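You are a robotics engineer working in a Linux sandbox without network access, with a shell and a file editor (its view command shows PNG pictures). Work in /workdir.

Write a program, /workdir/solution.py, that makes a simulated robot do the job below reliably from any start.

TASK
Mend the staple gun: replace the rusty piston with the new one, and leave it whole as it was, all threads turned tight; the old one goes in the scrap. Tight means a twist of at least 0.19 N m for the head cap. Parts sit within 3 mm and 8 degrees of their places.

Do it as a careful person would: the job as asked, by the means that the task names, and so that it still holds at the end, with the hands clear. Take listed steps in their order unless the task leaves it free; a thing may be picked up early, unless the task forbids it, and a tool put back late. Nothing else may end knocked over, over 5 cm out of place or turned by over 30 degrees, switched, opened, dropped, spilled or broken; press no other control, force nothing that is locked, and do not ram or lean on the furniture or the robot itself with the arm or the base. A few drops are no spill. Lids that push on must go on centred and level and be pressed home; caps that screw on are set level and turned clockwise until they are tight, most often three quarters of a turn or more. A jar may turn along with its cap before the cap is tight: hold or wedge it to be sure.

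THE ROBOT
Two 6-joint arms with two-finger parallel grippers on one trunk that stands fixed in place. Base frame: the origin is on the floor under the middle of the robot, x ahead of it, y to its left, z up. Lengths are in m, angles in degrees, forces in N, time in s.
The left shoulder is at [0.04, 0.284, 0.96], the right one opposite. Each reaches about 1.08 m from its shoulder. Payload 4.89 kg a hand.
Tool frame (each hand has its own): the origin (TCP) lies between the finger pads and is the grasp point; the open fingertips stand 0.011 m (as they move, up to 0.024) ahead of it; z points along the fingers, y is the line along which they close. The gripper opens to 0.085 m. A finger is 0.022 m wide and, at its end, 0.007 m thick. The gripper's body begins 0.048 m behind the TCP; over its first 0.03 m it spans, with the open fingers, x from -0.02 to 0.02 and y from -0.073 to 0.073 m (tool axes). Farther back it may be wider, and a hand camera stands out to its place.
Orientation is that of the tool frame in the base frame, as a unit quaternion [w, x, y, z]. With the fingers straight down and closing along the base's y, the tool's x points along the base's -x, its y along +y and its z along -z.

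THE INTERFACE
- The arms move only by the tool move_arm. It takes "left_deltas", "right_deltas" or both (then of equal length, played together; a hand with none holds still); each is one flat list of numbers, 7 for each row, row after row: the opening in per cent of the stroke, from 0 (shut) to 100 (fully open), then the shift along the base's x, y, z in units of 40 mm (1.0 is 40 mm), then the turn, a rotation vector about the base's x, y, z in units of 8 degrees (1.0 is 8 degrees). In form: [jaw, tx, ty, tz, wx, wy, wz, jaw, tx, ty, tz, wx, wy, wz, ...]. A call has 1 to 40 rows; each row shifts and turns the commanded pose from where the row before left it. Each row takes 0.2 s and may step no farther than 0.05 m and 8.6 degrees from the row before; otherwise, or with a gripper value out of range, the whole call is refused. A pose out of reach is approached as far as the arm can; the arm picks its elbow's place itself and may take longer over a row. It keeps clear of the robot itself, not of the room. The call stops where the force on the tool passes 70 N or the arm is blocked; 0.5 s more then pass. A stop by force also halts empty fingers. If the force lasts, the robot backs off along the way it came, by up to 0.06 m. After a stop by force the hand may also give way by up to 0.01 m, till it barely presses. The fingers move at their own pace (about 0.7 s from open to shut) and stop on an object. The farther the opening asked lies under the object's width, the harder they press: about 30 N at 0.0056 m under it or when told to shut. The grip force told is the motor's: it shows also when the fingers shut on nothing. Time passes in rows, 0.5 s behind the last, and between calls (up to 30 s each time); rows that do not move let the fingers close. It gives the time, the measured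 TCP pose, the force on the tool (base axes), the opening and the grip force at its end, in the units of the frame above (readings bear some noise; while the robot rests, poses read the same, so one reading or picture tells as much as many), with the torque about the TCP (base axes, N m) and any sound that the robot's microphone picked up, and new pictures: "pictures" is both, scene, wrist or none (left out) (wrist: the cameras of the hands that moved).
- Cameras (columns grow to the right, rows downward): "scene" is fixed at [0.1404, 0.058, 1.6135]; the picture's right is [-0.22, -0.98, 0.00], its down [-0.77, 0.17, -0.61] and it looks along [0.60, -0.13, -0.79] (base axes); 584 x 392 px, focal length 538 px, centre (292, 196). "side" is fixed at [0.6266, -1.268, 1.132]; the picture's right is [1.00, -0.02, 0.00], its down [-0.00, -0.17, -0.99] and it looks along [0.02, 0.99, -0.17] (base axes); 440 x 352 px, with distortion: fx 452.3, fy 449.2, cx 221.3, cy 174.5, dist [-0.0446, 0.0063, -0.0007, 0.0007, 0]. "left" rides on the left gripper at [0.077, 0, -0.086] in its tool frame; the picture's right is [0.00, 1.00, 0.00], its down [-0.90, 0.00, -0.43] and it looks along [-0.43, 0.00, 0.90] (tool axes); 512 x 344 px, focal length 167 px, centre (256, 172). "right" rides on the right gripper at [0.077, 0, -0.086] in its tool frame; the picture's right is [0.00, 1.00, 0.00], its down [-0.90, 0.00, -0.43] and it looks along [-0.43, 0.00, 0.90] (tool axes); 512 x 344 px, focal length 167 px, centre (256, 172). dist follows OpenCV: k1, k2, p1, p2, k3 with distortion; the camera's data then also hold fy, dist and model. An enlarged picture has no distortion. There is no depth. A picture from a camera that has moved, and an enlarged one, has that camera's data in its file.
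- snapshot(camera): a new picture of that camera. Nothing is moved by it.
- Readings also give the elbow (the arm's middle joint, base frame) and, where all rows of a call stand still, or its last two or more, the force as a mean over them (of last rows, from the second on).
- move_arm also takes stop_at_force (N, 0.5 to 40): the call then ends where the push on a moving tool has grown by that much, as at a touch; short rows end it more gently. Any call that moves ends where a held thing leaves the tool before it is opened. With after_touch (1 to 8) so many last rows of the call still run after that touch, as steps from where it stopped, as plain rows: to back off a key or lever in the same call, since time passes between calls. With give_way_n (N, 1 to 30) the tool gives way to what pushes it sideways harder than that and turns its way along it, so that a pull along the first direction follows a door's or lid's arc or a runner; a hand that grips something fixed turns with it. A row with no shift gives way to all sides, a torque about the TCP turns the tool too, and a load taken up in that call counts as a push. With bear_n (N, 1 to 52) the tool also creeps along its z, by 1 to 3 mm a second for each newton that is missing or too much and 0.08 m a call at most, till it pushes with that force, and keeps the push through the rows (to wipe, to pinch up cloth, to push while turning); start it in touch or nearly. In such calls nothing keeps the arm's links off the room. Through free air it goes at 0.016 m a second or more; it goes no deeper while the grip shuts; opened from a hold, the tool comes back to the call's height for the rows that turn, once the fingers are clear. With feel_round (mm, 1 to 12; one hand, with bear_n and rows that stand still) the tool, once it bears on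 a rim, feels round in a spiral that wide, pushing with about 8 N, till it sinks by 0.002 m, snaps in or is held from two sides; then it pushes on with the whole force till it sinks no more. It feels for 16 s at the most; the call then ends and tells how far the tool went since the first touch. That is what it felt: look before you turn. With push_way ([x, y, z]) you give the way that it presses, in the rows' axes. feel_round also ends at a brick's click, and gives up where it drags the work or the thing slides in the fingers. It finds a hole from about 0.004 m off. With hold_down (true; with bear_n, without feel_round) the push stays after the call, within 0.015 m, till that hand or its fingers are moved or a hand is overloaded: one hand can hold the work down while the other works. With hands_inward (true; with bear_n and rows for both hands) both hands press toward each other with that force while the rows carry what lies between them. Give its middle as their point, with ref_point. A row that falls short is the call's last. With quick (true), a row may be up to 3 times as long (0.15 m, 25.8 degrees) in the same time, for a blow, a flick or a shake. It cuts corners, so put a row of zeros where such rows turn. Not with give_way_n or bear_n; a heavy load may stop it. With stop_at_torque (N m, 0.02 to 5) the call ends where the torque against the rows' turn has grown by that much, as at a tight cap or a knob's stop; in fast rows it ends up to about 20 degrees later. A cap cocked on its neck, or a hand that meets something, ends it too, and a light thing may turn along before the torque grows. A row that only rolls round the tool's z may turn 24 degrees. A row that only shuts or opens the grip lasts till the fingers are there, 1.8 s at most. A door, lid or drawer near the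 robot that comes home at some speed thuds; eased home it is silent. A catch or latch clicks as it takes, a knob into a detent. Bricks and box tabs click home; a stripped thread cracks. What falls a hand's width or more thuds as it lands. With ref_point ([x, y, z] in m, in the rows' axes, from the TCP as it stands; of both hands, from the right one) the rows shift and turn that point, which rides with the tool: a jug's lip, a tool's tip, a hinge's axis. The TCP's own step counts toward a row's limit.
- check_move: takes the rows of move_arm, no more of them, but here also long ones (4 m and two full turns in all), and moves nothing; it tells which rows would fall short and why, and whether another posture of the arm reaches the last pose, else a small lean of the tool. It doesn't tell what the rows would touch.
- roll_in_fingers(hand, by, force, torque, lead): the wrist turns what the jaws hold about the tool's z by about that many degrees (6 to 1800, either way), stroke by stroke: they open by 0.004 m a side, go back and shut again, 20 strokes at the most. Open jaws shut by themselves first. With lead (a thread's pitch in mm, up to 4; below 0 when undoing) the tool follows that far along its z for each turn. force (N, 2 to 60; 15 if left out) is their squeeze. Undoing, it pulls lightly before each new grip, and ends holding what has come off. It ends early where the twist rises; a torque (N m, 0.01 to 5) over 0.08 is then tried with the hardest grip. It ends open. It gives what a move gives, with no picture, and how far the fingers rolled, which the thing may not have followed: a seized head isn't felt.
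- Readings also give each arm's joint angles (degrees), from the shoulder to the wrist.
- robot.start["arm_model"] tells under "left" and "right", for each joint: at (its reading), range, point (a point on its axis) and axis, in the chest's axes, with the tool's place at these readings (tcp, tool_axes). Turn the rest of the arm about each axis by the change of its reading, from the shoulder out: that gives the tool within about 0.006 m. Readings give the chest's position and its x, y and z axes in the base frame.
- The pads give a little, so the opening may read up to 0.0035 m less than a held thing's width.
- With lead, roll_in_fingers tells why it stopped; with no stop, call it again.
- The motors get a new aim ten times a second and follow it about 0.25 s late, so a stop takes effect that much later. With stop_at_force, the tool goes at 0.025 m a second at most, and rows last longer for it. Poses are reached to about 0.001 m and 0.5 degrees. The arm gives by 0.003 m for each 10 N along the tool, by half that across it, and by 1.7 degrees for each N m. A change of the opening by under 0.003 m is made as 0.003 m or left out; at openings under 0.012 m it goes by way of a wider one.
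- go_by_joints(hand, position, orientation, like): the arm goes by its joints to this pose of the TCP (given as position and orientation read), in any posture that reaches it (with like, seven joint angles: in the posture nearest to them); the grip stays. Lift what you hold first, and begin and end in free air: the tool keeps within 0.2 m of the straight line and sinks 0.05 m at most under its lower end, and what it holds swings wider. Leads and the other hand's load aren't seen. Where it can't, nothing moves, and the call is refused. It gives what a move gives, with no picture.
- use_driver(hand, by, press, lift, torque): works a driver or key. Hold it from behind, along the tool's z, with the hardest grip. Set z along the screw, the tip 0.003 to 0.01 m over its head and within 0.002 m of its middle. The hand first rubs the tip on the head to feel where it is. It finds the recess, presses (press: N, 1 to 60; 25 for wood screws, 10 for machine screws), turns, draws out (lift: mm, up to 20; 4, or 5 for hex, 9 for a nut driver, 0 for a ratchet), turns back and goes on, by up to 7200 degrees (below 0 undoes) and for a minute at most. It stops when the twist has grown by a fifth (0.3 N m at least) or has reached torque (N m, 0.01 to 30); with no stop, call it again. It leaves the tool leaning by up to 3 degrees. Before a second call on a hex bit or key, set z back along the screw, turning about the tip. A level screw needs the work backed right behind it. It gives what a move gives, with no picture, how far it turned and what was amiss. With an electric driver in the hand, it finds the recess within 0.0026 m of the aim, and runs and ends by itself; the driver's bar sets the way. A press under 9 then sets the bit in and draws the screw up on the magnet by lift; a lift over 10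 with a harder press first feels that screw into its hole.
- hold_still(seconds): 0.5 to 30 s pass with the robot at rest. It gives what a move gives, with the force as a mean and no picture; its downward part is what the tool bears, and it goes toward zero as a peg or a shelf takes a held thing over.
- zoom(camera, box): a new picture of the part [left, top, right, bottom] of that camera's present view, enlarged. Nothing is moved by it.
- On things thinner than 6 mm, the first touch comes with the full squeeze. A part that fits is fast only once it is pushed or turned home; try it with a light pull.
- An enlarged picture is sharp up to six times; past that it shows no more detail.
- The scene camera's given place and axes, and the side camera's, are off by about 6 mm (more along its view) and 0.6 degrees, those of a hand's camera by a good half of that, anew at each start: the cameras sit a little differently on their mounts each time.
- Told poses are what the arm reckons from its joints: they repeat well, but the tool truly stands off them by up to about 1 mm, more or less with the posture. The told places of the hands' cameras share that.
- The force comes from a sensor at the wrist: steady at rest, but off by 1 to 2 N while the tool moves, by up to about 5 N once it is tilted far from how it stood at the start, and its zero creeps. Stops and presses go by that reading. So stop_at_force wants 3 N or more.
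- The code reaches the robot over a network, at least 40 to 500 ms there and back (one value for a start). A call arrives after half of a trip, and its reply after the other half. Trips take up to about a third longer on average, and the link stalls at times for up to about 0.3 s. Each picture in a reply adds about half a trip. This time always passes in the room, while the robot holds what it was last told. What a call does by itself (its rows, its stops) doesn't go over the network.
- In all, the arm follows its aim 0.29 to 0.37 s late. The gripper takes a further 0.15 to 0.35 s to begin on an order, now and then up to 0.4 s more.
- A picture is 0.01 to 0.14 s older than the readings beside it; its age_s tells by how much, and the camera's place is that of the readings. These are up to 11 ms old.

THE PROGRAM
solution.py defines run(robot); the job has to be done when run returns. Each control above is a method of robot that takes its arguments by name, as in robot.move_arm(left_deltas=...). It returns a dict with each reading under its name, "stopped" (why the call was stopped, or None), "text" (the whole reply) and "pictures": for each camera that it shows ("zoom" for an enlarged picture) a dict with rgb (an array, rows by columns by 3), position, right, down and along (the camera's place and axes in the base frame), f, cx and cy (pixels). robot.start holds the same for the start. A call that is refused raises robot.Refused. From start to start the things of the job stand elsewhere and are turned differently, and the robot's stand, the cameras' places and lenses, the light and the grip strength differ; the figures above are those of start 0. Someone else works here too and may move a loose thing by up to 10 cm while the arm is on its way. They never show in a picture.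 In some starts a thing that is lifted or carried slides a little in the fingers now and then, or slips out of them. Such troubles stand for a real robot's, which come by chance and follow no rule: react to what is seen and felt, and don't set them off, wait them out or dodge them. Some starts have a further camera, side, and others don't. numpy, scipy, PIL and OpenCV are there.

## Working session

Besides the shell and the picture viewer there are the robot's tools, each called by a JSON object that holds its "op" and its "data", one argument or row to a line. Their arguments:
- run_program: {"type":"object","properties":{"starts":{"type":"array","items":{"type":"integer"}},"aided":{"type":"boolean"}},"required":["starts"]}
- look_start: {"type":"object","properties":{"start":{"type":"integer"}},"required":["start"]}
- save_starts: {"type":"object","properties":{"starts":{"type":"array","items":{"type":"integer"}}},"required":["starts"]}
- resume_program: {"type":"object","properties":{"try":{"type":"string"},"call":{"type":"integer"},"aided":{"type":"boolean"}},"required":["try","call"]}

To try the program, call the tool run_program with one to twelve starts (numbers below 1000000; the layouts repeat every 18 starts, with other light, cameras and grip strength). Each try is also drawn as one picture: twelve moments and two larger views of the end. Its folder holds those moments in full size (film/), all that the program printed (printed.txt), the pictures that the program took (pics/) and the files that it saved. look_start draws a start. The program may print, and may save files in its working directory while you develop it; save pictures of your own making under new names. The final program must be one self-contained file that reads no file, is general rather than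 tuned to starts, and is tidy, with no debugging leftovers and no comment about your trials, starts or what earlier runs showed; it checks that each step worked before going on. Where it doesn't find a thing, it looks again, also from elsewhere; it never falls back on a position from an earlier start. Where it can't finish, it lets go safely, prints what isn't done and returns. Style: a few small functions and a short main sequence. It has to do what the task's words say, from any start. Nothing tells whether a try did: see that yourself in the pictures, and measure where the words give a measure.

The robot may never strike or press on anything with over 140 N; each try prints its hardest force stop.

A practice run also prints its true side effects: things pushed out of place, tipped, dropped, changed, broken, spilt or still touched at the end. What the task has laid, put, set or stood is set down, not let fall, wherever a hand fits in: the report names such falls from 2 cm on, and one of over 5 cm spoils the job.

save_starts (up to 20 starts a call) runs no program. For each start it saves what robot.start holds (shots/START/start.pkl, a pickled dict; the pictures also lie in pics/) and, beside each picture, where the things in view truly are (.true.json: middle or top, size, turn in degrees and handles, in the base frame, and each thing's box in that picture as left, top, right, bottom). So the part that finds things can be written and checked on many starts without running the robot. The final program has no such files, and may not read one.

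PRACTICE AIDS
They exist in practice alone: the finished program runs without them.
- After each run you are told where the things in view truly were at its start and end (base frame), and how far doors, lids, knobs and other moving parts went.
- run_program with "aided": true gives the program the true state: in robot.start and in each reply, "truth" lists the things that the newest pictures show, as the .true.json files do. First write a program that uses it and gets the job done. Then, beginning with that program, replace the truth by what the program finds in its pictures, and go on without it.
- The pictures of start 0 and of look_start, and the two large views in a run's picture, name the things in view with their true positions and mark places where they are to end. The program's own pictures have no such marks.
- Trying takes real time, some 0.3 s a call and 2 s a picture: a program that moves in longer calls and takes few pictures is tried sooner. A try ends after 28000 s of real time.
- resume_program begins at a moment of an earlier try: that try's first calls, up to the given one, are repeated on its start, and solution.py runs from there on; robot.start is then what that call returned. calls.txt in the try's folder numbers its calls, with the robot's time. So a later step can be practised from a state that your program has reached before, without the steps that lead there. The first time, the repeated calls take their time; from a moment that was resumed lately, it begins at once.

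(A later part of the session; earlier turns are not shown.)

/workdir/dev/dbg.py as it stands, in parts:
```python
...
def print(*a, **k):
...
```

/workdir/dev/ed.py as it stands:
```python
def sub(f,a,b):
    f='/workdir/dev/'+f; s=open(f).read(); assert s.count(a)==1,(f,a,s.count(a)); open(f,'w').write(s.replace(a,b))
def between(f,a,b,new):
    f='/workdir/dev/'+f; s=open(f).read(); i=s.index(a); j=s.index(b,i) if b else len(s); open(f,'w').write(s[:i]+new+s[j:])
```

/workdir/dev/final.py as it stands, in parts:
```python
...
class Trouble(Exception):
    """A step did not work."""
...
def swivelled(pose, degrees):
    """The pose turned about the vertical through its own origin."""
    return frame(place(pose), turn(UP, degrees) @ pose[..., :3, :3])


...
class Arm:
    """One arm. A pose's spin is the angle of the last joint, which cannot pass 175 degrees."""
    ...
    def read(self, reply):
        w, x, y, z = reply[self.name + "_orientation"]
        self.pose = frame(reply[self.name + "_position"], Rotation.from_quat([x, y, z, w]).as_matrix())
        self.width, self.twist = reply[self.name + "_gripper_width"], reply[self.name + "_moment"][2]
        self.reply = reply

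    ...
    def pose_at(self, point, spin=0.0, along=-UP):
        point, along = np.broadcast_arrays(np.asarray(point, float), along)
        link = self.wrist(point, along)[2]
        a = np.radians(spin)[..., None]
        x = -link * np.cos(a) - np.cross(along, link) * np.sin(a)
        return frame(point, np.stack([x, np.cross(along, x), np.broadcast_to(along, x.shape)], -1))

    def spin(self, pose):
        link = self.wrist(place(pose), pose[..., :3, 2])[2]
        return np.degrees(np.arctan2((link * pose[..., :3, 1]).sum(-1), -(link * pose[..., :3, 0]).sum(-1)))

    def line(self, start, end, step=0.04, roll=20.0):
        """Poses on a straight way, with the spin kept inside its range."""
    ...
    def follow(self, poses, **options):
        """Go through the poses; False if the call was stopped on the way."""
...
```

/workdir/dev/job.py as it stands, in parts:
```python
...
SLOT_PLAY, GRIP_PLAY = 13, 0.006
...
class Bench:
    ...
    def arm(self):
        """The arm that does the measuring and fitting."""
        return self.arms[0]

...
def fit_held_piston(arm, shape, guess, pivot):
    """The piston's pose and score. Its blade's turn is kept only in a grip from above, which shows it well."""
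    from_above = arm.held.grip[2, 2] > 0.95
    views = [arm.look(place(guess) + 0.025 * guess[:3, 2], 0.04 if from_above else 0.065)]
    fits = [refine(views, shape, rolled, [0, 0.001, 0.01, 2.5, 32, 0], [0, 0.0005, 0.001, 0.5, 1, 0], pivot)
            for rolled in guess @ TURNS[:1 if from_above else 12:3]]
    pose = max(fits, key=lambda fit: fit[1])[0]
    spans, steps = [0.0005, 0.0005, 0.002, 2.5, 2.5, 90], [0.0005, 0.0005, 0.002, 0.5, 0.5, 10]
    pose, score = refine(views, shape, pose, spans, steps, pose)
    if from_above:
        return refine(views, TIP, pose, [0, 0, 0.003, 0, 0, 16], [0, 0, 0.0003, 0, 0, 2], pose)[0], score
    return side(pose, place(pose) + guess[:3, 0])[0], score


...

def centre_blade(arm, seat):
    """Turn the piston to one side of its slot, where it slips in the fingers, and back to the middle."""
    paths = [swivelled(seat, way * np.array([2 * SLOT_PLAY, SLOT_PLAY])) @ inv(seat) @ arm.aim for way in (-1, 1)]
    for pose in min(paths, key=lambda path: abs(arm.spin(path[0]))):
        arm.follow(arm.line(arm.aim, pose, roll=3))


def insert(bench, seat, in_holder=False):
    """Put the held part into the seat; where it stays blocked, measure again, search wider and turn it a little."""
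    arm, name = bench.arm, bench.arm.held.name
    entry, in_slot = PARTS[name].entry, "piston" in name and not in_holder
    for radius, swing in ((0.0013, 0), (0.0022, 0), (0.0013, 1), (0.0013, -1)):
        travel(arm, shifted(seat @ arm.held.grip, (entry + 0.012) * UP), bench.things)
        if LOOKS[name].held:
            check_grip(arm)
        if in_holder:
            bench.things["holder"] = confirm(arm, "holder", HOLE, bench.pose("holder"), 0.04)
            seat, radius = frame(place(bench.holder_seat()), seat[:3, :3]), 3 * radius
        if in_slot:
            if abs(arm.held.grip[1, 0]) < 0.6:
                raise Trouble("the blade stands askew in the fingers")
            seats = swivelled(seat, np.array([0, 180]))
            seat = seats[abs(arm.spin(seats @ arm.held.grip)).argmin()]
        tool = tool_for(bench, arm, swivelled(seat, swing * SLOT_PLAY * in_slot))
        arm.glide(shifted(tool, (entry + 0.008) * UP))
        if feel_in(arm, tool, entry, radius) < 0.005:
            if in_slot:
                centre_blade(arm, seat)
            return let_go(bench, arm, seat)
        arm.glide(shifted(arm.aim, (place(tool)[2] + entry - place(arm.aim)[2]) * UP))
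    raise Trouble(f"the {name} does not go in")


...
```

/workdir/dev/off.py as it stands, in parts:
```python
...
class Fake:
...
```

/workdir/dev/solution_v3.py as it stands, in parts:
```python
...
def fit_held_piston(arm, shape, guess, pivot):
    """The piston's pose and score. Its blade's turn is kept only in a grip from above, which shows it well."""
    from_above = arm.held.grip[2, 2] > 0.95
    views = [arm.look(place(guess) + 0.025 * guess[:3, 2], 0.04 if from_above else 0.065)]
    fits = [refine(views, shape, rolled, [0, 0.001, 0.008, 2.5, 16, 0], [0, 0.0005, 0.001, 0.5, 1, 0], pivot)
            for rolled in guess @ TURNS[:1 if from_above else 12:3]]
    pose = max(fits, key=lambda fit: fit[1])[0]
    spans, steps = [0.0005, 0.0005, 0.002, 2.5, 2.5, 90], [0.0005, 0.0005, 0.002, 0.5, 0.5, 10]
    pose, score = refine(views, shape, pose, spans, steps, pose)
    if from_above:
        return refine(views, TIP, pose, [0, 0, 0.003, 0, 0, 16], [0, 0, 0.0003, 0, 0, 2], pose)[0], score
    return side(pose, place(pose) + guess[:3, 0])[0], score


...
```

```bash
cd /workdir && cat dev/core.py
```

```text
"""Mend the staple gun: swap its rusty piston for the new one and close it again.

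The arm nearer to the gun calibrates its hand camera on the head cap and measures everything
with it. Things are found by fitting small point models to colour and edge maps. Lengths are in
metres and angles in degrees; a pose is a 4 x 4 matrix in the base frame.
"""
from collections import namedtuple
from contextlib import suppress
from itertools import chain, pairwise

import cv2
import numpy as np
from numpy.linalg import inv
from scipy import ndimage, optimize
from scipy.spatial.transform import Rotation

X, Y, UP = np.eye(3)
TABLE, BATCH, MOST_ROWS = 0.74, 2048, 40
STROKE, FINGERTIP = 0.085, 0.0235
UPPER_ARM, FOREARM, WRIST_OFFSET, WRIST_LINK, TOOL = 0.425, 0.392, 0.134, 0.100, 0.242
CAMERA_AXES = np.array([[0, 1, 0], [-0.903, 0, -0.43], [-0.43, 0, 0.903]]).T


class Trouble(Exception):
    """A step did not work."""


class OutOfReach(Trouble):
    """The arm cannot get to a pose."""


class NoRoom(Trouble):
    """A part cannot be put down as it is held."""


# ---------------------------------------------------------------- geometry

def unit(v):
    return v / np.linalg.norm(v, axis=-1, keepdims=True)


def heading(degrees):
    a = np.radians(degrees)
    return np.stack([np.cos(a), np.sin(a), np.zeros_like(a)], -1)


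def turn(axis, degrees):
    return Rotation.from_rotvec(np.multiply.outer(degrees, axis), degrees=True).as_matrix()


def frame(origin, axes=np.eye(3)):
    origin, axes = np.asarray(origin, float), np.asarray(axes, float)
    pose = np.zeros(np.broadcast_shapes(origin.shape[:-1], axes.shape[:-2]) + (4, 4))
    pose[..., :3, :3], pose[..., :3, 3], pose[..., 3, 3] = axes, origin, 1
    return pose


def place(pose):
    return pose[..., :3, 3]


def shifted(pose, shift):
    return frame(place(pose) + shift, pose[..., :3, :3])


def swivelled(pose, degrees):
    """The pose turned about the vertical through its own origin."""
    return frame(place(pose), turn(UP, degrees) @ pose[..., :3, :3])


def tilt(pose):
    """How far the pose's z axis is from pointing straight down."""
    return np.degrees(np.arccos(np.clip(-pose[..., 2, 2], -1, 1)))


def apart(a, b):
    return np.linalg.norm(place(a) - place(b), axis=-1)


def carry(poses, points):
    return points @ np.swapaxes(poses[..., :3, :3], -1, -2) + place(poses)[..., None, :]


def combined(first, *others):
    """Each of the first poses, moved on by each of the others in turn."""
    return combined((first[:, None] @ others[0]).reshape(-1, 4, 4), *others[1:]) if others else first


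def batches(poses, size=BATCH):
    return [poses[first:first + size] for first in range(0, len(poses), size)]


def lattice(*ticks):
    return np.stack(np.meshgrid(*ticks, indexing="ij"), -1).reshape(-1, len(ticks)).astype(float)


def ticks(half, step):
    return np.arange(-round(half / step), round(half / step) + 1) * step if half else [0.0]


def square(half, step):
    return lattice(ticks(half, step), ticks(half, step), 0)


def circle(radius, z, count=12):
    return radius * heading(np.arange(count) * 360 / count) + z * UP


DOWNWARD = turn(X, 180)
ALL_ROUND = np.arange(0, 360, 15)
TURNS, ROLLS = (frame([0, 0, 0], turn(UP, degrees)) for degrees in (ALL_ROUND, [0, -14, 14]))


# ---------------------------------------------------------------- an arm

# What a hand holds: the grip is the tool's pose in the part's frame, the width that of the jaws.
Held = namedtuple("Held", "name grip width")


class Arm:
    """One arm. A pose's spin is the angle of the last joint, which cannot pass 175 degrees."""

    def __init__(self, robot, name):
        self.robot, self.name = robot, name
        self.side = 1 if name == "right" else -1
        self.base = np.add(robot.start["chest position"], robot.start["arm_model"][name]["point"][0])
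        self.read(robot.start)
        self.aim, self.jaw, self.held = self.pose, STROKE, None
        self.mount, self.tint = np.zeros(6), USUAL_TINT

    def read(self, reply):
        w, x, y, z = reply[self.name + "_orientation"]
        self.pose = frame(reply[self.name + "_position"], Rotation.from_quat([x, y, z, w]).as_matrix())
        self.width, self.twist = reply[self.name + "_gripper_width"], reply[self.name + "_moment"][2]
        self.reply = reply

    def wrist(self, point, along):
        """The wrist's centre, the normal of the arm's plane and the direction of the wrist's link."""
        centre = point - TOOL * along - self.base
        radius = np.maximum(np.hypot(centre[..., 0], centre[..., 1]), WRIST_OFFSET)
        swing = np.arctan2(centre[..., 1], centre[..., 0]) - self.side * np.arcsin(WRIST_OFFSET / radius)
        across = heading(np.degrees(swing) + 90)
        return centre + self.base, across, unit(np.cross(along, across))

    def wrist_housing(self, poses):
        """The ends of the housing that joins the wrist's link to the forearm."""
        centre, across, link = self.wrist(place(poses), poses[..., :3, 2])
        outer = centre - WRIST_LINK * link
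        return outer, outer - self.side * WRIST_OFFSET * across

    def links(self, poses):
        """Points along the wrist's housing and the lower half of the forearm."""
        outer, inner = self.wrist_housing(poses)
        way, reach = unit(inner - self.base), np.linalg.norm(inner - self.base, axis=-1, keepdims=True)
        cosine = np.clip((FOREARM ** 2 + reach ** 2 - UPPER_ARM ** 2) / (2 * FOREARM * reach), -1, 1)
        forearm = FOREARM * (np.sqrt(1 - cosine ** 2) * unit(UP - way * way[..., 2:]) - cosine * way)
        return np.stack([outer, (outer + inner) / 2, inner, inner + forearm / 4, inner + forearm / 2], -2)

    def pose_at(self, point, spin=0.0, along=-UP):
        point, along = np.broadcast_arrays(np.asarray(point, float), along)
        link = self.wrist(point, along)[2]
        a = np.radians(spin)[..., None]
        x = -link * np.cos(a) - np.cross(along, link) * np.sin(a)
        return frame(point, np.stack([x, np.cross(along, x), np.broadcast_to(along, x.shape)], -1))

    def spin(self, pose):
        link = self.wrist(place(pose), pose[..., :3, 2])[2]
        return np.degrees(np.arctan2((link * pose[..., :3, 1]).sum(-1), -(link * pose[..., :3, 0]).sum(-1)))

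    def line(self, start, end, step=0.04, roll=20.0):
        """Poses on a straight way, with the spin kept inside its range."""
        spins = self.spin(start), self.spin(end)
        lean = np.degrees(np.arccos(np.clip(start[:3, 2] @ end[:3, 2], -1, 1)))
        angle = roll if lean < 0.01 and apart(start, end) < 0.002 else min(roll, 8.0)
        count = 1 + int(max(apart(start, end) / step, (lean + abs(spins[1] - spins[0])) / angle))
        while True:
            weights = np.linspace([1, 0], [0, 1], count + 1)
            poses = self.pose_at(weights @ [place(start), place(end)], weights @ spins,
                                 unit(weights @ [start[:3, 2], end[:3, 2]]))
            if np.linalg.norm(turns_between(poses), axis=1).max() <= angle:
                return poses[1:]
            count += 1

    def follow(self, poses, **options):
        """Go through the poses; False if the call was stopped on the way."""
        for batch in batches(poses, MOST_ROWS):
            path = np.concatenate([[self.aim], batch])
            rows = np.c_[np.full(len(path) - 1, 100 * self.jaw / STROKE), np.diff(place(path), axis=0) / 0.04,
                         turns_between(path) / 8]
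            self.read(self.robot.move_arm(**{self.name + "_deltas": rows.ravel().tolist()}, **options))
            self.aim = self.pose if self.reply["stopped"] else path[-1]
            if self.held and self.width < max(0.6 * self.held.width, self.held.width - 0.005):
                name, self.held = self.held.name, None
                raise Trouble(f"the {name} slipped out of the fingers")
            if self.reply["stopped"]:
                return False
        return True

    def glide(self, *poses):
        """Go through free air, and trim off what the arm's aim has drifted."""
        corners = [self.aim, *poses]
        if not self.follow(np.concatenate([self.line(a, b) for a, b in zip(corners, poses)])):
            raise Trouble(f"the {self.name} arm was stopped: {self.reply['stopped']}")
        if apart(self.aim, self.pose) > 0.002:
            self.aim = self.pose
            self.follow(self.line(self.aim, poses[-1]))
        if apart(self.pose, poses[-1]) > 0.005:
            self.aim = self.pose
            raise OutOfReach(f"the {self.name} arm fell short")
        self.aim = shifted(self.aim, 0.4 * (place(self.pose) - place(self.aim)))

    def touches(self, pose, step=0.0015, force=4.0):
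        """Feel the way to the pose; True if something was met first."""
        way, step = unit(place(pose) - place(self.aim)), max(step, apart(pose, self.aim) / (MOST_ROWS - 1))
        if self.follow(self.line(self.aim, pose, step), stop_at_force=force):
            return False
        self.aim = shifted(pose, way * (way @ (place(self.pose) - place(pose))))
        return True

    def set_jaw(self, opening):
        if opening != self.jaw:
            self.jaw = opening
            self.follow(np.array([self.aim] * 2))

    def camera(self, pose):
        return pose @ frame([0.077, 0, -0.086], CAMERA_AXES) @ mounting(self.mount)

    def look(self, point, half):
        """An enlarged picture from the hand camera, of what lies within half of the point."""
        local = carry(inv(self.camera(self.pose)), point[None])[0]
        box = HALF_PICTURE * np.clip(FOCAL * half / abs(local[2]) / HALF_PICTURE[1], 1 / 6, 1)
        middle = np.clip(HALF_PICTURE + FOCAL * local[:2] / local[2], box, 2 * HALF_PICTURE - box)
        reply = self.robot.zoom(camera=self.name, box=np.r_[middle - box, middle + box].tolist())
        return View(reply["pictures"]["zoom"], self.mount, self.tint)


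def turns_between(poses):
    axes = poses[:, :3, :3]
    return Rotation.from_matrix(axes[1:] @ axes[:-1].transpose(0, 2, 1)).as_rotvec(degrees=True)


# ---------------------------------------------------------------- keeping clear

# Boxes, as lowest and highest corner, round each thing in its own frame.
SOLIDS = {
    "stand": [((-0.2, -0.62, -0.3), (0.165, 0.62, 0))],
    "gun": [((-0.04, -0.044, 0), (0.187, 0.044, 0.005)), ((-0.028, -0.028, 0), (0.215, 0.028, 0.135)),
            ((-0.022, -0.022, 0), (0.022, 0.022, 0.144))],
    "leaflet": [((-0.215, 0.507 * z - 0.069, 0), (0.215, 0.13, top))
                for z, top in pairwise([0, 0.008, 0.02, 0.04, 0.06, 0.08, 0.1, 0.125, 0.15, 0.19, 0.23, 0.272])],
    "tray": [((x - dx, y - dy, 0), (x + dx, y + dy, 0.03)) for x, y, dx, dy in
             ((-0.074, 0, 0.004, 0.06), (0.074, 0, 0.004, 0.06), (0, -0.059, 0.075, 0.004), (0, 0.059, 0.075, 0.004))],
    "holder": [((-0.029, -0.029, 0), (0.029, 0.029, 0.078))],
    "cap": [((-0.026, -0.026, -0.025), (0.026, 0.026, 0.025))],
    "valve": [((-0.017, -0.017, -0.026), (0.017, 0.017, 0.01))],
    "spring": [((-0.008, -0.008, -0.008), (0.008, 0.008, 0.008))],
    "new piston": [((-0.014, -0.014, -0.02), (0.014, 0.014, 0.004)), ((-0.004, -0.004, 0), (0.004, 0.004, 0.078))],
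}
SOLIDS["rusty piston"] = SOLIDS["new piston"]
LEAST_ROOM, LINK_RADII = 0.002, [0.06, 0.06, 0.06, 0.055, 0.05]
HAND = np.array([[0, 0, -0.068, 0.02], [0, 0, -0.11, 0.04], [0, 0, -0.15, 0.042], [0, 0, -0.19, 0.045],
                 [0, 0, -TOOL, 0.06], [0.081, 0, -0.1, 0.025], [0.05, 0, -0.11, 0.025], [-0.044, 0, -0.1, 0.025]])


def hand_balls(opening):
    """Rows of x, y, z and radius that cover the hand in its own frame."""
    tip = np.interp(opening, [0.03, 0.051, STROKE], [FINGERTIP, 0.021, 0.011])
    behind = np.array([0, 0.012, 0.024, 0.035, 0.045, 0.058, 0.07, 0.085, 0.1])
    bulges = [*np.add(opening / 2, [0.007, 0.013, 0.016, 0.03]), 0.07]
    outer = np.interp(behind, [0, 0.015, 0.035, 0.045, 0.085], bulges)
    fingers = np.c_[np.interp(behind, [0.035, 0.08], [0.011, 0.02]), outer, tip - behind, 0 * behind]
    return np.concatenate([HAND, *(fingers * signs for signs in lattice([-1, 0, 1], [-1, 1], 1, 1))])


def load_balls(held):
    points = [lattice(*np.linspace(low, high, 3).T) for low, high in SOLIDS[held.name]]
    points = carry(inv(held.grip), np.concatenate(points))
    return np.c_[points, np.full(len(points), 0.001)]


def gaps(points, things):
    """Distances of the points from the nearest of the things."""
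    least = np.full(points.shape[:-1], np.inf)
    for name, pose in things.items():
        local = (points - place(pose)) @ pose[:3, :3]
        for low, high in SOLIDS[name]:
            beyond = local - np.clip(local, low, high)
            least = np.minimum(least, np.einsum("...i,...i", beyond, beyond))
    return np.sqrt(least)


def clearance(arm, poses, things, opening, held=None):
    """How far the hand, its load and the arm are from the things and the table, at each pose."""
    if len(poses) > BATCH:
        return np.concatenate([clearance(arm, batch, things, opening, held) for batch in batches(poses)])
    balls = np.r_[hand_balls(opening), load_balls(held)] if held else hand_balls(opening)
    points = np.concatenate([carry(poses, balls[:, :3]), arm.links(poses)], -2)
    radii = np.r_[balls[:, 3], LINK_RADII]
    over_table = np.where((radii > 0) | (points[..., 2] < TABLE), points[..., 2] - TABLE, np.inf)
    return (np.minimum(gaps(points, things), over_table) - radii).min(-1)


def slack(arm, poses):
    """How far the arm is from the ends of its reach and its spin, and from folding the hand onto the forearm."""
    outer, inner = arm.wrist_housing(poses)
    reach = np.linalg.norm(inner - arm.base, axis=-1)
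    fold = (unit(inner - outer) * poses[..., :3, 2]).sum(-1)
    return np.min([UPPER_ARM + FOREARM - 0.01 - reach, reach - 0.15,
                   (172 - abs(arm.spin(poses))) / 200, (0.76 - fold) / 5], 0)


def room(arm, poses, things, opening, held=None):
    return np.minimum(clearance(arm, poses, things, opening, held), slack(arm, poses))


def headroom(arm, poses, things, opening):
    """The room at each pose and on the way straight down to it."""
    return np.min([room(arm, shifted(poses, height * UP), things, opening) for height in (0, 0.03, 0.06, 0.1)], 0)


def travel(arm, goal, things):
    """Rise, cross as low as is clear, if need be by way of a point nearer the shoulder, and come straight down."""
    def clear(poses):
        return slack(arm, poses).min() > least and clearance(arm, poses, things, arm.jaw, arm.held).min() > margin

    least = min(0.0, slack(arm, arm.aim), slack(arm, goal)) - 0.001
    outward = unit(((place(arm.aim) + place(goal)) / 2 - arm.base) * [1, 1, 0])
    hub = arm.pose_at(arm.base + 0.5 * outward + 0.2 * UP, (arm.spin(arm.aim) + arm.spin(goal)) / 2)
    rises = lattice(*[np.r_[0:0.24:0.015, 0.24:0.42:0.03]] * 2)
    costs = (rises + [place(arm.aim)[2], place(goal)[2]]).max(1) + 0.3 * rises.sum(1)
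    for margin, detour in ((0.01, []), (0.01, [hub]), (LEAST_ROOM, []), (LEAST_ROOM, [hub])):
        for lift, drop in rises[np.argsort(costs)]:
            corners = np.array([shifted(arm.aim, lift * UP), *detour, shifted(goal, drop * UP)])
            if clear(corners) and all(clear(arm.line(a, b, 0.015, 8.0)) for a, b in zip(corners, corners[1:])):
                return arm.glide(*corners, goal)
    raise OutOfReach(f"there is no clear way for the {arm.name} arm")
```

```bash
cd /workdir && cat dev/dbg.py dev/off.py; ls runs | tail -30
```

```text
# ---- development wrapper
import pickle, time, traceback, os
_notes = []
_state = {"n": 0, "truth": {}, "pics": [], "carry": {}, "troubles": []}
_log = open("log.txt", "w")
np.set_printoptions(suppress=True, precision=4, linewidth=200)
FAULTS = {}
exec(open("/workdir/dev/faults.py").read())


def say(*a):
    print(f"#{_state['n']}", *a, file=_log, flush=True)


class Proxy:
    def __init__(self, robot):
        self._robot, self.start, self.Refused = robot, robot.start, robot.Refused

    def __getattr__(self, name):
        def call(**k):
            r = inject(self._robot, k) if name == "move_arm" else None
            r = r or getattr(self._robot, name)(**k)
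            _state["n"] += 1
            if "zoom" in r.get("pictures", {}):
                _state["pics"].append(r["pictures"]["zoom"])
            if name == "move_arm":
                a = "left" if "left_deltas" in k else "right"
                extra = [l.replace("the force on the tool changed by as much as was asked; the commanded pose now lies on the row's line, as far along as the tool got", "touch")[:90] for l in r["text"].split("\n") if not l.startswith(("left", "right", "time", "chest"))]
                rows = k[a + "_deltas"]
                print(f"  {_state['n']} t{r['time']:.0f} {a[0]} n{len(rows) // 7} j{rows[0]:.0f}", *(f"{x[-6:]}={v}" for x, v in k.items() if "deltas" not in x),
                      np.array(r[a + "_position"]), "F", np.array(r[a + "_wrist_force"]), "Mz", r[a + "_moment"][2], "w", r[a + "_gripper_width"],
                      "g", r[a + "_grasp_force"], *extra, file=_log, flush=True)
            for t in r.get("truth", []) or []:
                old = _state["truth"].get(t["name"])
                _state["truth"][t["name"]] = t
                if "centre" in t and (not old or old["centre"] != t["centre"]):
                    a = min(("left", "right"), key=lambda a: np.linalg.norm(np.subtract(r.get(a + "_position", [9, 9, 9]), t["centre"])))
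                    rel = ""
                    if a + "_position" in r and np.linalg.norm(np.subtract(r[a + "_position"], t["centre"])) < 0.09:
                        w, x, y, z = r[a + "_orientation"]
                        rel = np.round(Rotation.from_quat([x, y, z, w]).inv().apply(np.subtract(t["centre"], r[a + "_position"])) * 1000, 1)
                    print("     truth", t["name"], t["centre"], t["yaw"], t["tilt"], rel, file=_log)
            return r
        return call


def inject(robot, k):
    """Open the fingers for a moment on the n-th long move with a part in hand."""
    bench = _state.get("bench")
    a = "left" if "left_deltas" in k else "right"
    arm = [x for x in bench.arms if x.name == a][0]
    rows = np.reshape(k[a + "_deltas"], (-1, 7))
    way = np.cumsum(np.linalg.norm(rows[:, 1:4], axis=1)) * 0.04
    if not arm.held or len(k) > 1 or way[-1] < 0.1:
        return None
    n = _state["carry"][arm.held.name] = _state["carry"].get(arm.held.name, 0) + 1
    fault = _state["faults"].get((arm.held.name, n))
    if fault is None:
        return None
    cut = min(len(rows), 1 + int(np.searchsorted(way, fault * way[-1])))
    last = rows[cut:cut + 2] * 0.3 if cut + 2 <= len(rows) else np.zeros((2, 7))
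    last[:, 0] = min(100, 100 * (arm.held.width + 0.015) / STROKE)
    robot.move_arm(**{a + "_deltas": np.r_[rows[:cut], last].ravel().tolist()})
    r = robot.move_arm(**{a + "_deltas": [rows[0, 0], 0, 0, 0, 0, 0, 0] * 2})
    say("INJECTED", arm.held.name)
    r["stopped"] = "injected"
    return r


def wrap(name, show):
    inner = globals()[name]

    def outer(*a, **k):
        first, _state["fits"] = len(_state["pics"]), []
        result = None
        try:
            result = inner(*a, **k)
            return result
        finally:
            bench = _state["bench"]
            tag, pose = show(result, *a)
            fits = _state["fits"]
            say(name, tag, "" if pose is None else f"{place(pose)} tilt {tilt(pose):.1f}", "scores", np.round([f[1] for f in fits][-6:], 2))
            _notes.append(dict(tag=f"{name} {tag}", pose=pose, fits=fits[-6:], pictures=_state["pics"][first:], tool=bench.arm.pose, mount=bench.arm.mount,
                               tint=bench.arm.tint, things=dict(bench.things), truth=dict(_state["truth"]), n=_state["n"], args=[x for x in a if isinstance(x, np.ndarray)]))
    globals()[name] = outer


_refine = refine


def refine(*a, **k):
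    r = _refine(*a, **k)
    _state.setdefault("fits", []).append((*r, a[2]))
    return r


wrap("confirm", lambda r, arm, name, *a: (name, r))
wrap("find_near", lambda r, bench, name, guess: (f"{name} {r}", bench.things[name] if r else guess))
wrap("check_grip", lambda r, arm: (arm.held.name, arm.pose @ inv(arm.held.grip)))
wrap("overview", lambda r, *a: ("", None))
wrap("calibrate", lambda r, bench: ("", bench.things["gun"]))
_plan = plan


def plan(bench, name, ways):
    t = time.process_time()
    p = _plan(bench, name, ways)
    say("plan", name, p.arm.name, p.kind, place(p.target), "tilt %.0f lean %.0f merit %.3f ways %d cpu %.0f" % (tilt(p.target), 180 - tilt(p.grip), p.merit, len(ways), time.process_time() - t))
    return p


_run, _init, _print = run, Bench.__init__, print


def _keep(self, robot):
    _init(self, robot)
    _state["bench"] = self


Bench.__init__ = _keep


def print(*a, **k):
    if "file" not in k:
        _print(f"#{_state['n']} !!!", *a, file=_log, flush=True)
        if _state.get("bench"):
            _notes.append(dict(tag="trouble", things=dict(_state["bench"].things), n=_state["n"], pictures=[], truth=dict(_state["truth"])))
        _state["troubles"].append(f"{_state['n']} " + " ".join(map(str, a))[9:60])
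    else:
        _print(*a, **k)


def run(robot):
    t = time.process_time()
    _state["faults"] = faults_for(os.getcwd(), robot.start)
    try:
        _run(Proxy(robot))
    except Exception:
        print(traceback.format_exc(), file=_log, flush=True); _print('CRASH', traceback.format_exc().splitlines()[-1][:150])
    _print("; ".join(_state["troubles"])[:260])
    pickle.dump(_notes, open("notes.pkl", "wb"))
import sys,time; sys.path.insert(0,'/workdir/dev')
from data import *
exec(open('/workdir/dev/final.py').read())
np.set_printoptions(suppress=True,precision=4,linewidth=160)
def draw(view,pts,col=(255,0,255),im=None,r=1):
    im=(np.exp(view.log)-8).clip(0,255).astype('u1').copy() if im is None else im
    for u,v in view.project(np.asarray(pts).reshape(-1,3)):
        if abs(u)<5000 and abs(v)<5000: cv2.circle(im,(int(round(u*16)),int(round(v*16))),int(r*16),col,-1,cv2.LINE_AA,4)
    return im
def rgb(view): return (np.exp(view.log)-8).clip(0,255).astype('u1').copy()
def draw_shape(view,shape,pose,im=None,r=0.7):
    im=rgb(view) if im is None else im
    for kind,w,pts,aspect in shape:
        t,share=aspect(pose,place(view.camera))
        if share>0.3: draw(view,carry(t,pts.reshape(-1,3)),(255,0,255) if w>0 else (0,255,255),im,r)
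    return im
def notes(*runs,tag=''):
    out=[]
    for r in runs:
        for d in sorted(glob.glob(f'/workdir/runs/{r}'),key=lambda s:(s.split('_start')[0],int(s.split('start')[-1]))):
            try: N=pickle.load(open(d+'/notes.pkl','rb'))
            except Exception: continue
            for n in N:
                if n['tag'].startswith(tag): n['run']=d.split('/')[-1].replace('_start',':');out.append(n)
    return out
def views(n): return [View(p,n['mount'],n['tint']) for p in n['pictures']]
def crop(view,im,pt,h=100,k=2):
    u,v=view.project(np.asarray(pt)[None])[0]
    return cv2.warpAffine(im,np.array([[k,0,k*(h-u)],[0,k,k*(h-v)]],float),(2*h*k,2*h*k),flags=cv2.INTER_CUBIC)
class Fake:
    def __init__(s,k=0): s.start=pickle.load(open(f'/workdir/shots/{k}/start.pkl','rb'))
def bench_of(run,n=None):
    N=notes(run); ov=[x for x in N if x['tag'].startswith('overview')][0]
    x=[x for x in N if 'mount' in x and (n is None or x['n']<=n)][-1]
    b=Bench(Fake()); b.things.update(x["things"]); b.centre=place(b.things['gun'])
    b.arms.sort(key=lambda arm: np.linalg.norm(arm.base - b.centre))
    b.arm.mount,b.arm.tint,b.arm.pose,b.arm.aim=x['mount'],x['tint'],x['tool'],x['tool']
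    b.views=b.first_views=[View(p,x['mount'],x['tint']) for p in ov['pictures'][::2]]
    return b
039_start5408
039_start5409
039_start5410
039_start5411
040_start5407
041_start5407
042_start5412
042_start5413
042_start5414
042_start5415
042_start5416
042_start5417
042_start5420
042_start5423
042_start5425
042_start5426
042_start5429
042_start5443
043_start6000
043_start6001
043_start6002
043_start6003
043_start6004
043_start6005
043_start6006
043_start6007
043_start6008
043_start6009
043_start6010
043_start6011
```

```bash
cd /workdir && sed -n 460,520p dev/job.py; grep -n "check_grip new" runs/043_start6000/log.txt; awk '/check_grip new/{c++} c>=2' runs/043_start6000/log.txt | head -50 | cut -c1-190
```

```text
        margins, next_arm = bench.tray_margin(poses), min(bench.arms, key=lambda arm: apart(frame(arm.base), floor[0]))
        yield "tray", poses[margins > 0.005], -np.minimum(margins[margins > 0.005], 0.016)
    spots, costs = bare_spots(bench, 0.05 if "piston" in name else 0.03)
    for rest in rests:
        poses = combined(frame(spots), TURNS) @ rest
        later = headroom(next_arm, poses @ grip_on(name, 0.55 * tilt(rest)), bench.without(name), PARTS[name].opening)
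        yield "table", poses, np.repeat(costs, len(TURNS)) - np.minimum(later, 0.04) + (later < LEAST_ROOM)


def best_end(bench, arm, name, poses, grip, costs=0.0):
    """The merit of holding the part with this grip at the best of the poses, and that pose."""
    tools = shifted(poses @ grip, GRIP_PLAY * UP * bool(arm.held))
    camera_under, sideways, lean = (tools[:, 2, 0] < 0) & (tilt(poses) > 45), abs(tools[:, 2, 1]), 1 + tools[:, 2, 2]
    usable = (tilt(tools) < 66) & (sideways < 0.3)
    if not usable.any():
        return -np.inf, None
    costs = (costs + 0.02 * lean + 0.06 * sideways + 0.004 * camera_under)[usable]
    rooms = headroom(arm, tools[usable], bench.without(name), PARTS[name].opening)
    merit, index = best_of(arm, tools[usable], rooms, costs)
    return merit, poses[usable][index]


def ways_to_take(bench, name):
    """Each arm and grip that can take the part, with its merit and the part's pose in that grip."""
    pose = bench.pose(name)
    poses = side(pose, place(pose) + UP)[0] @ ROLLS if 45 < tilt(pose) < 170 else pose @ TURNS
    for grips in grips_on(name):
        ways = [(*best_end(bench, arm, name, poses, grip, 0.03 * (arm is not bench.arm)), arm, grip)
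                for arm in bench.arms for grip in grips]
        if ways := [way for way in ways if way[0] > -np.inf]:
            break
    return ways


Plan = namedtuple("Plan", "merit arm source grip kind target is_final")


def shows_blade(grip, is_calibrated):
    """Whether the hand camera can measure a piston in this grip well enough to aim it at the holder."""
    by_head = abs(grip[2, 1]) < 0.5 and grip[2, 3] < 0
    return by_head and (is_calibrated and grip[0, 0] > -0.3 or grip[2, 2] > 0.95)


def plan(bench, name, ways):
    """The best place to which one of the ways of holding the part can bring it."""
    for rank, (kind, targets, costs) in enumerate(places_for(bench, name)):
        plans = []
        for merit, source, arm, grip in ways:
            if kind != "holder" or shows_blade(grip, arm is bench.arm):
                later, target = best_end(bench, arm, name, targets, grip, costs)
                if later > -np.inf:
                    plans.append(Plan(merit + later, arm, source, grip, kind, target, rank == 0))
        if plans:
            return max(plans, key=lambda entry: entry.merit)
    raise Trouble(f"there is no room to move the {name}")


# ---------------------------------------------------------------- taking and putting

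def close_on(arm, name):
    arm.set_jaw(PARTS[name].squeeze)
52:#54 check_grip new piston [0.4747 0.1632 0.9183] tilt 3.9 scores [1.27 1.03 1.15 1.06 1.38]
144:#119 check_grip new piston [0.6477 0.1398 0.9797] tilt 0.7 scores [1.27 1.32 0.22]
#119 check_grip new piston [0.6477 0.1398 0.9797] tilt 0.7 scores [1.27 1.32 0.22]
  120 t287 l n2 j0 [0.647  0.1402 1.0104] F [ 0.3 -0.3  0.4] Mz 0.0 w 0.0135 g 28.9
     truth new piston [0.648, 0.14, 0.949] 133.0 0 [-1.2  0.3 61.4]
  121 t289 l n1 j0 [0.6472 0.1404 1.0051] F [ 0.1 -0.2  0.9] Mz -0.01 w 0.0135 g 29.0
     truth new piston [0.648, 0.14, 0.944] 133.0 0 [-1.3  0.1 61.1]
  122 t297 l n40 j0 _force=4.0 [0.6473 0.1398 0.916 ] F [ 0.7 -0.5  1.8] Mz 0.0 w 0.0135 g 28.9 stopped in row 40 (left hand): touch
     truth new piston [0.649, 0.139, 0.855] 132.0 0 [-2.1  0.5 61. ]
  123 t300 l n9 j0 [0.6471 0.1397 0.916 ] F [ 0.5 -0.4  1. ] Mz -0.05 w 0.0141 g 29.0
     truth new piston [0.649, 0.14, 0.855] 148.0 0 [-2.1  0.8 61. ]
  124 t302 l n5 j0 [0.6471 0.1398 0.9159] F [ 0.2 -0.6  1.2] Mz 0.02 w 0.0135 g 28.8
  125 t304 l n2 j35 [0.6471 0.1399 0.9159] F [ 0.5 -0.4  1.2] Mz -0.02 w 0.0297 g 0.1
  126 t305 l n1 j35 [0.6473 0.14   0.951 ] F [0.1 0.  0.7] Mz -0.04 w 0.0297 g 0.0
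#127 confirm new piston [0.6476 0.1399 0.8844] tilt 0.0 scores [0.87]
  128 t307 l n2 j60 [0.6473 0.14   0.9512] F [ 0.3 -0.2  0.6] Mz -0.04 w 0.0507 g 0.1
  129 t310 l n9 j60 [0.8383 0.15   0.8015] F [ 0.3 -0.3  1. ] Mz -0.01 w 0.0507 g 0.1
#130 confirm valve [0.8382 0.1505 0.7504] tilt 0.0 scores [0.87]
  131 t312 l n1 j60 [0.8383 0.1499 0.7959] F [ 0.6 -0.4  0.2] Mz 0.0 w 0.0507 g 0.0
  132 t314 l n8 j60 _force=6 [0.8383 0.1507 0.7659] F [ 0.1 -0.1  1. ] Mz 0.01 w 0.0507 g 0.0
  133 t316 l n2 j31 [0.8373 0.1502 0.7656] F [ 0.5 -0.4  1.4] Mz 0.01 w 0.0339 g 21.6
     truth head valve [0.839, 0.15, 0.754] -45.0 0 [-1.7  0.2 11.6]
     truth valve spring [0.838, 0.15, 0.768] -45.0 0 [-0.7  0.  -2.4]
  134 t319 l n10 j31 [0.6474 0.1402 0.9466] F [ 0.6 -0.7  0.4] Mz 0.0 w 0.0339 g 22.0
     truth head valve [0.649, 0.14, 0.935] -45.0 0 [-1.7  0.2 11.6]
     truth valve spring [0.649, 0.14, 0.95] -45.0 0 [-1.6  0.3 -3.4]
     truth valve spring [0.649, 0.14, 0.949] -45.0 0 
#135 check_grip valve [0.6481 0.1403 0.9318] tilt 0.5 scores [0.83]
  136 t321 l n1 j31 [0.6478 0.1399 0.9433] F [ 0.1 -0.5  0.6] Mz 0.0 w 0.0339 g 21.2
     truth head valve [0.649, 0.14, 0.932] -45.0 1 [-1.3  0.3 11.3]
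     truth valve spring [0.649, 0.14, 0.946] -45.0 1 [-1.1  0.4 -2.7]
  137 t322 l n1 j31 [0.6477 0.1401 0.9383] F [ 0.5 -0.4  1. ] Mz 0.01 w 0.0339 g 21.5
     truth head valve [0.649, 0.14, 0.927] -45.0 1 [-1.4  0.2 11.3]
     truth valve spring [0.649, 0.14, 0.941] -45.0 1 [-1.2  0.3 -2.7]
  138 t326 l n17 j31 _force=4.0 [0.6475 0.1398 0.9152] F [ 0.6 -0.5  2.1] Mz 0.0 w 0.0339 g 21.4 stopped in row 15 (left hand): touch
     truth head valve [0.649, 0.14, 0.904] -45.0 1 [-1.6  0.5 11.2]
     truth valve spring [0.649, 0.14, 0.918] -45.0 1 [-1.3  0.6 -2.8]
  139 t328 l n2 j60 [0.6475 0.1398 0.9152] F [ 0.9 -0.7  1.3] Mz 0.01 w 0.0513 g 0.0
     truth head valve [0.649, 0.14, 0.903] -45.0 0 [-1.6  0.5 12.2]
  140 t329 l n1 j60 [0.6475 0.1401 0.95  ] F [ 0.6 -0.7  0.3] Mz -0.02 w 0.0513 g 0.0
#141 confirm valve [0.6479 0.1401 0.9004] tilt 0.0 scores [0.85]
  142 t331 l n3 j60 [0.6479 0.1403 0.9637] F [ 0.4 -0.5  0.3] Mz -0.01 w 0.0513 g 0.0
#143 confirm spring [0.6473 0.1399 0.9184] tilt 0.0 scores [0.8]
  144 t333 l n2 j82 [0.6475 0.1402 0.9633] F [ 0.4 -0.5  0.2] Mz -0.02 w 0.0699 g 0.0
  145 t336 l n10 j82 [0.5785 0.2902 0.8097] F [ 0.5 -0.6  1.1] Mz 0.01 w 0.0699 g 0.2
#146 confirm cap [0.5776 0.2904 0.7654] tilt 0.0 scores [0.85]
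  147 t338 l n1 j82 [0.5772 0.2904 0.8045] F [ 0.3 -0.6  1. ] Mz 0.02 w 0.0699 g 0.0
  148 t340 l n8 j82 _force=6 [0.577  0.2905 0.774 ] F [ 0.4 -0.6  1. ] Mz 0.0 w 0.0699 g 0.1
  149 t342 l n2 j40 [0.5769 0.2904 0.7741] F [-0.1 -0.5  1.2] Mz -0.02 w 0.0519 g 29.3
     truth head cap [0.579, 0.291, 0.765] 88.0 0 [-2.1  0.6  9.1]
  150 t346 l n11 j40 [0.6475 0.1397 0.9622] F [ 0.  -0.9 -0.5] Mz 0.01 w 0.0519 g 28.8
     truth head cap [0.649, 0.14, 0.953] 72.0 0 [-1.4  0.7  9.2]
```

```bash
cd /workdir && sed -n 1,140p dev/vis.py
```

```text
# ---------------------------------------------------------------- seeing

# Ranges of log red/green, log green/blue and log brightness, all against the table's.
COLOURS = {
    "table": ((-0.005, 0.04), (-0.03, 0.03), (-0.1, 0.3)),
    "grey": ((-0.22, -0.14), (-0.17, -0.1), (-0.7, 9)),
    "metal": ((-0.25, -0.1), (-0.2, -0.06), (-0.5, 9)),
    "paper": ((-0.32, -0.1), (-0.22, -0.02), (0.3, 9)),
    "yellow": ((-0.18, 0.12), (0.33, 9), (-0.3, 9)),
    "wood": ((-0.02, 0.2), (0.15, 0.35), (0.1, 9)),
    "green": ((-9, -0.36), (-0.08, 0.1), (-1.0, 9)),
    "blue": ((-9, -0.3), (-9, -0.28), (-1.2, 9)),
    "red": ((0.4, 9), (-0.1, 0.25), (-1.2, 9)),
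    "rust": ((0.25, 0.55), (0.3, 0.7), (-1.6, 0.2)),
    "dark": ((-9, 9), (-9, 9), (-9, -0.6)),
}
USUAL_TINT = (0.19, 0.11)
FOCAL, HALF_PICTURE = 166.8, np.array([256, 172])


class View:
    """A picture, its camera, and maps of how well each pixel fits a colour, an edge or a change."""

    def __init__(self, picture, mount=np.zeros(6), tint=USUAL_TINT):
        self.focal, self.centre = picture["f"], np.array([picture["cx"], picture["cy"]])
        self.told = frame(picture["position"], np.stack([picture[k] for k in ("right", "down", "along")], 1))
        self.log = np.log(cv2.GaussianBlur(picture["rgb"].astype(np.float32), (0, 0), 0.8) + 8)
        self.earlier = self
        self.adjust(mount, tint)

    def adjust(self, mount, tint):
        self.camera = self.told @ mounting(mount)
        chroma = self.log[..., :2] - self.log[..., 1:] - np.float32(tint)
        on_table = self.log[..., 1][np.linalg.norm(chroma, axis=2) < 0.04]
        self.light = self.log[..., 1] - np.float32(np.median(on_table) if on_table.size > 2000 else 4.7)
        self.colour, self.maps = np.dstack([chroma, self.light]), {}

    def map(self, kind):
        if kind not in self.maps:
            self.maps[kind] = self.likeness(kind) if kind in COLOURS else getattr(self, kind)()
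        return self.maps[kind]

    def likeness(self, colour):
        miss = self.colour - np.clip(self.colour, *np.float32(COLOURS[colour]).T)
        return np.exp(-((miss / np.float32([0.05, 0.05, 0.12])) ** 2).sum(2) / 2)

    def glowing(self):
        """Yellow, or so bright that its colour is washed out."""
        return np.maximum(self.map("yellow"), np.clip((self.log[..., 1] - 5.45) / 0.08, 0, 1) * (self.light > 0.2))

    def edge(self, spread=0.3):
        """Each pixel's edge as a vector: as long as the edge is clear, at twice the edge's angle."""
        down, right = (ndimage.gaussian_filter(self.log, (1.2, 1.2, 0), order) for order in ((1, 0, 0), (0, 1, 0)))
        doubled = np.dstack([(down ** 2 - right ** 2).mean(2), -2 * (down * right).mean(2)])
        doubled = cv2.GaussianBlur(doubled, (0, 0), spread)
        slope = np.sqrt(np.linalg.norm(doubled, axis=2, keepdims=True)) + 1e-6
        return doubled / (slope * (slope + 0.012))

    def grain(self):
        return self.edge(spread=2.5)

    def ridge(self):
        return np.tanh(3 * (self.light - cv2.GaussianBlur(self.light, (0, 0), 6)))

    def change(self):
        """How far the picture differs from an earlier one from the same place."""
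        limits = (spread(self.earlier.colour, np.ones((3, 3))) for spread in (cv2.erode, cv2.dilate))
        miss = self.colour - np.clip(self.colour, *limits)
        return np.tanh(np.linalg.norm(miss / np.float32([0.08, 0.08, 0.3]), axis=2))

    def project(self, points):
        local = (points - place(self.camera)) @ self.camera[:3, :3]
        return self.centre - 0.5 + self.focal * local[..., :2] / np.maximum(local[..., 2:], 1e-3)

    def sample(self, image, points):
        """The image's values where the points appear; zero outside the picture."""
        pixels = self.project(points).reshape(-1, 2).astype(np.float32)
        padded = np.pad(pixels, ((0, -len(pixels) % 2048), (0, 0))).reshape(-1, 2048, 2)
        values = cv2.remap(image, padded, None, cv2.INTER_LINEAR).reshape(-1, *image.shape[2:])
        return values[:len(pixels)].reshape(points.shape[:-1] + image.shape[2:])

    def fit(self, kind, points, poses):
        """The map's mean at the points. Edges must run along lines of points, or the best of several sets of lines."""
        if points.ndim > 3:
            return np.max([self.fit(kind, lines, poses) for lines in points], 0)
        placed = carry(poses, points.reshape(-1, 3))
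        if kind not in ("edge", "grain"):
            return self.sample(self.map(kind), placed).mean(-1)
        lines = placed.reshape(poses.shape[:-2] + points.shape)
        u, v = np.moveaxis(unit(np.gradient(self.project(lines), axis=-2) + 1e-9), -1, 0)
        edges = self.sample(self.map(kind), lines)
        return (edges[..., 0] * (u * u - v * v) + edges[..., 1] * 2 * u * v).reshape(poses.shape[:-2] + (-1,)).mean(-1)


def mounting(mount):
    return frame(mount[:3], Rotation.from_rotvec(mount[3:]).as_matrix())


def towards(poses, eye):
    return np.einsum("...i,...ij", eye - place(poses), poses[..., :3, :3])


def fixed(poses, eye):
    return poses, 1.0


def side(poses, eye):
    """Round things, turned about their axis till their x axis faces the eye."""
    across = unit(np.cross(poses[..., :3, 2], eye - place(poses)) + 1e-9)
    return frame(place(poses), np.stack([np.cross(across, poses[..., :3, 2]), across, poses[..., :3, 2]], -1)), 1.0


def head(poses, eye):
    """Round things, as far as their upper end is turned to the eye."""
    return side(poses, eye)[0], np.clip(-3 * unit(towards(poses, eye))[..., 2], 0, 1)


def foot(poses, eye):
    return side(poses, eye)[0], np.clip(3 * unit(towards(poses, eye))[..., 2] - 0.5, 0, 1)


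def flank(poses, eye):
    """Round things, as far as neither end is turned to the eye."""
    return side(poses, eye)[0], 1 - head(poses, eye)[1] - foot(poses, eye)[1]


def corner(poses, eye):
    """Flat things, mirrored till their x and y axes are on the side of the eye."""
    signs = np.where([True, True, False], np.sign(towards(poses, eye)), 1)
    return frame(place(poses), poses[..., :3, :3] * signs[..., None, :]), 1.0


# A shape is a list of cues: points that should, or with a negative weight should not, fall on a map.
# A cue's aspect gives the poses in which the eye sees those points, and how much of them it sees.
Cue = namedtuple("Cue", "kind weight points aspect", defaults=[fixed])


def match(views, shape, poses):
```

```bash
cd /workdir && python3 - <<'E'
exec(open('/workdir/dev/ed.py').read())
sub('job.py','[0, 0.001, 0.01, 2.5, 32, 0]','[0, 0.001, 0.008, 2.5, 16, 0]')
between('job.py','def centre_blade','def insert(','''def centre_blade(arm, seat):
    """Turn the piston to one side of its slot, where it slips in the fingers, and back to the middle."""
    def width_after(degrees):
        arm.follow(arm.line(arm.aim, swivelled(seat, degrees) @ inv(seat) @ arm.aim, roll=3))
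        return arm.width

    play = SLOT_PLAY if arm.spin(arm.aim) > 0 else -SLOT_PLAY
    # A change of the jaws' width on the way back shows that the piston has turned in them again.
    if all(abs(width_after(2 * play) - width_after(-play)) > 0.00025 for _ in range(4)):
        raise Trouble("the blade does not stay in the middle of its slot")


''')
E
cat dev/ed.py; ./mk; python3 dev/lint.py; grep -n "def centre_blade" -A 14 dev/final.py
python3 - <<'E'
exec(open('/workdir/dev/off.py').read())
a=Arm(Fake(),'left')
p=a.pose_at([0.6,0.1,0.9],40)
print(a.spin(p),a.spin(swivelled(p,10)))
a=Arm(Fake(),'right')
p=a.pose_at([0.6,0.1,0.9],40)
print(a.spin(p),a.spin(swivelled(p,10)))
E
```

```text
def sub(f,a,b):
    f='/workdir/dev/'+f; s=open(f).read(); assert s.count(a)==1,(f,a,s.count(a)); open(f,'w').write(s.replace(a,b))
def between(f,a,b,new):
    f='/workdir/dev/'+f; s=open(f).read(); i=s.index(a); j=s.index(b,i) if b else len(s); open(f,'w').write(s[:i]+new+s[j:])
unused globals []
unused in fixed {'eye'}
Trouble [] OutOfReach [] NoRoom [] Arm [] View ['glowing', 'grain', 'ridge', 'change'] Bench [] [] 1484
1229:def centre_blade(arm, seat):
1230-    """Turn the piston to one side of its slot, where it slips in the fingers, and back to the middle."""
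1231-    def width_after(degrees):
1232-        arm.follow(arm.line(arm.aim, swivelled(seat, degrees) @ inv(seat) @ arm.aim, roll=3))
1233-        return arm.width
1234-
1235-    play = SLOT_PLAY if arm.spin(arm.aim) > 0 else -SLOT_PLAY
1236-    # A change of the jaws' width on the way back shows that the piston has turned in them again.
1237-    if all(abs(width_after(2 * play) - width_after(-play)) > 0.00025 for _ in range(4)):
1238-        raise Trouble("the blade does not stay in the middle of its slot")
1239-
1240-
1241-def insert(bench, seat, in_holder=False):
1242-    """Put the held part into the seat; where it stays blocked, measure again, search wider and turn it a little."""
1243-    arm, name = bench.arm, bench.arm.held.name
40.0 29.999999999999996
39.99999999999999 29.999999999999996
```

```bash
cd /workdir && python3 - <<'E'
exec(open('/workdir/dev/ed.py').read())
between('job.py','def centre_blade','def insert(','''def centre_blade(arm, seat):
    """Turn the piston to one side of its slot, where it slips in the fingers, and back till the jaws show no slip."""
    play = SLOT_PLAY if arm.spin(arm.aim) > 0 else -SLOT_PLAY
    for _ in range(4):
        widths = []
        for degrees in (2 * play, -play):
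            arm.follow(arm.line(arm.aim, swivelled(seat, degrees) @ inv(seat) @ arm.aim, roll=3))
            widths.append(arm.width)
        if np.ptp(widths) < 0.00025:
            return
    raise Trouble("the blade does not stay in the middle of its slot")


''')
E
./mk; python3 dev/lint.py
```

```text
unused globals []
unused in fixed {'eye'}
Trouble [] OutOfReach [] NoRoom [] Arm [] View ['glowing', 'grain', 'ridge', 'change'] Bench [] [] 1485
```

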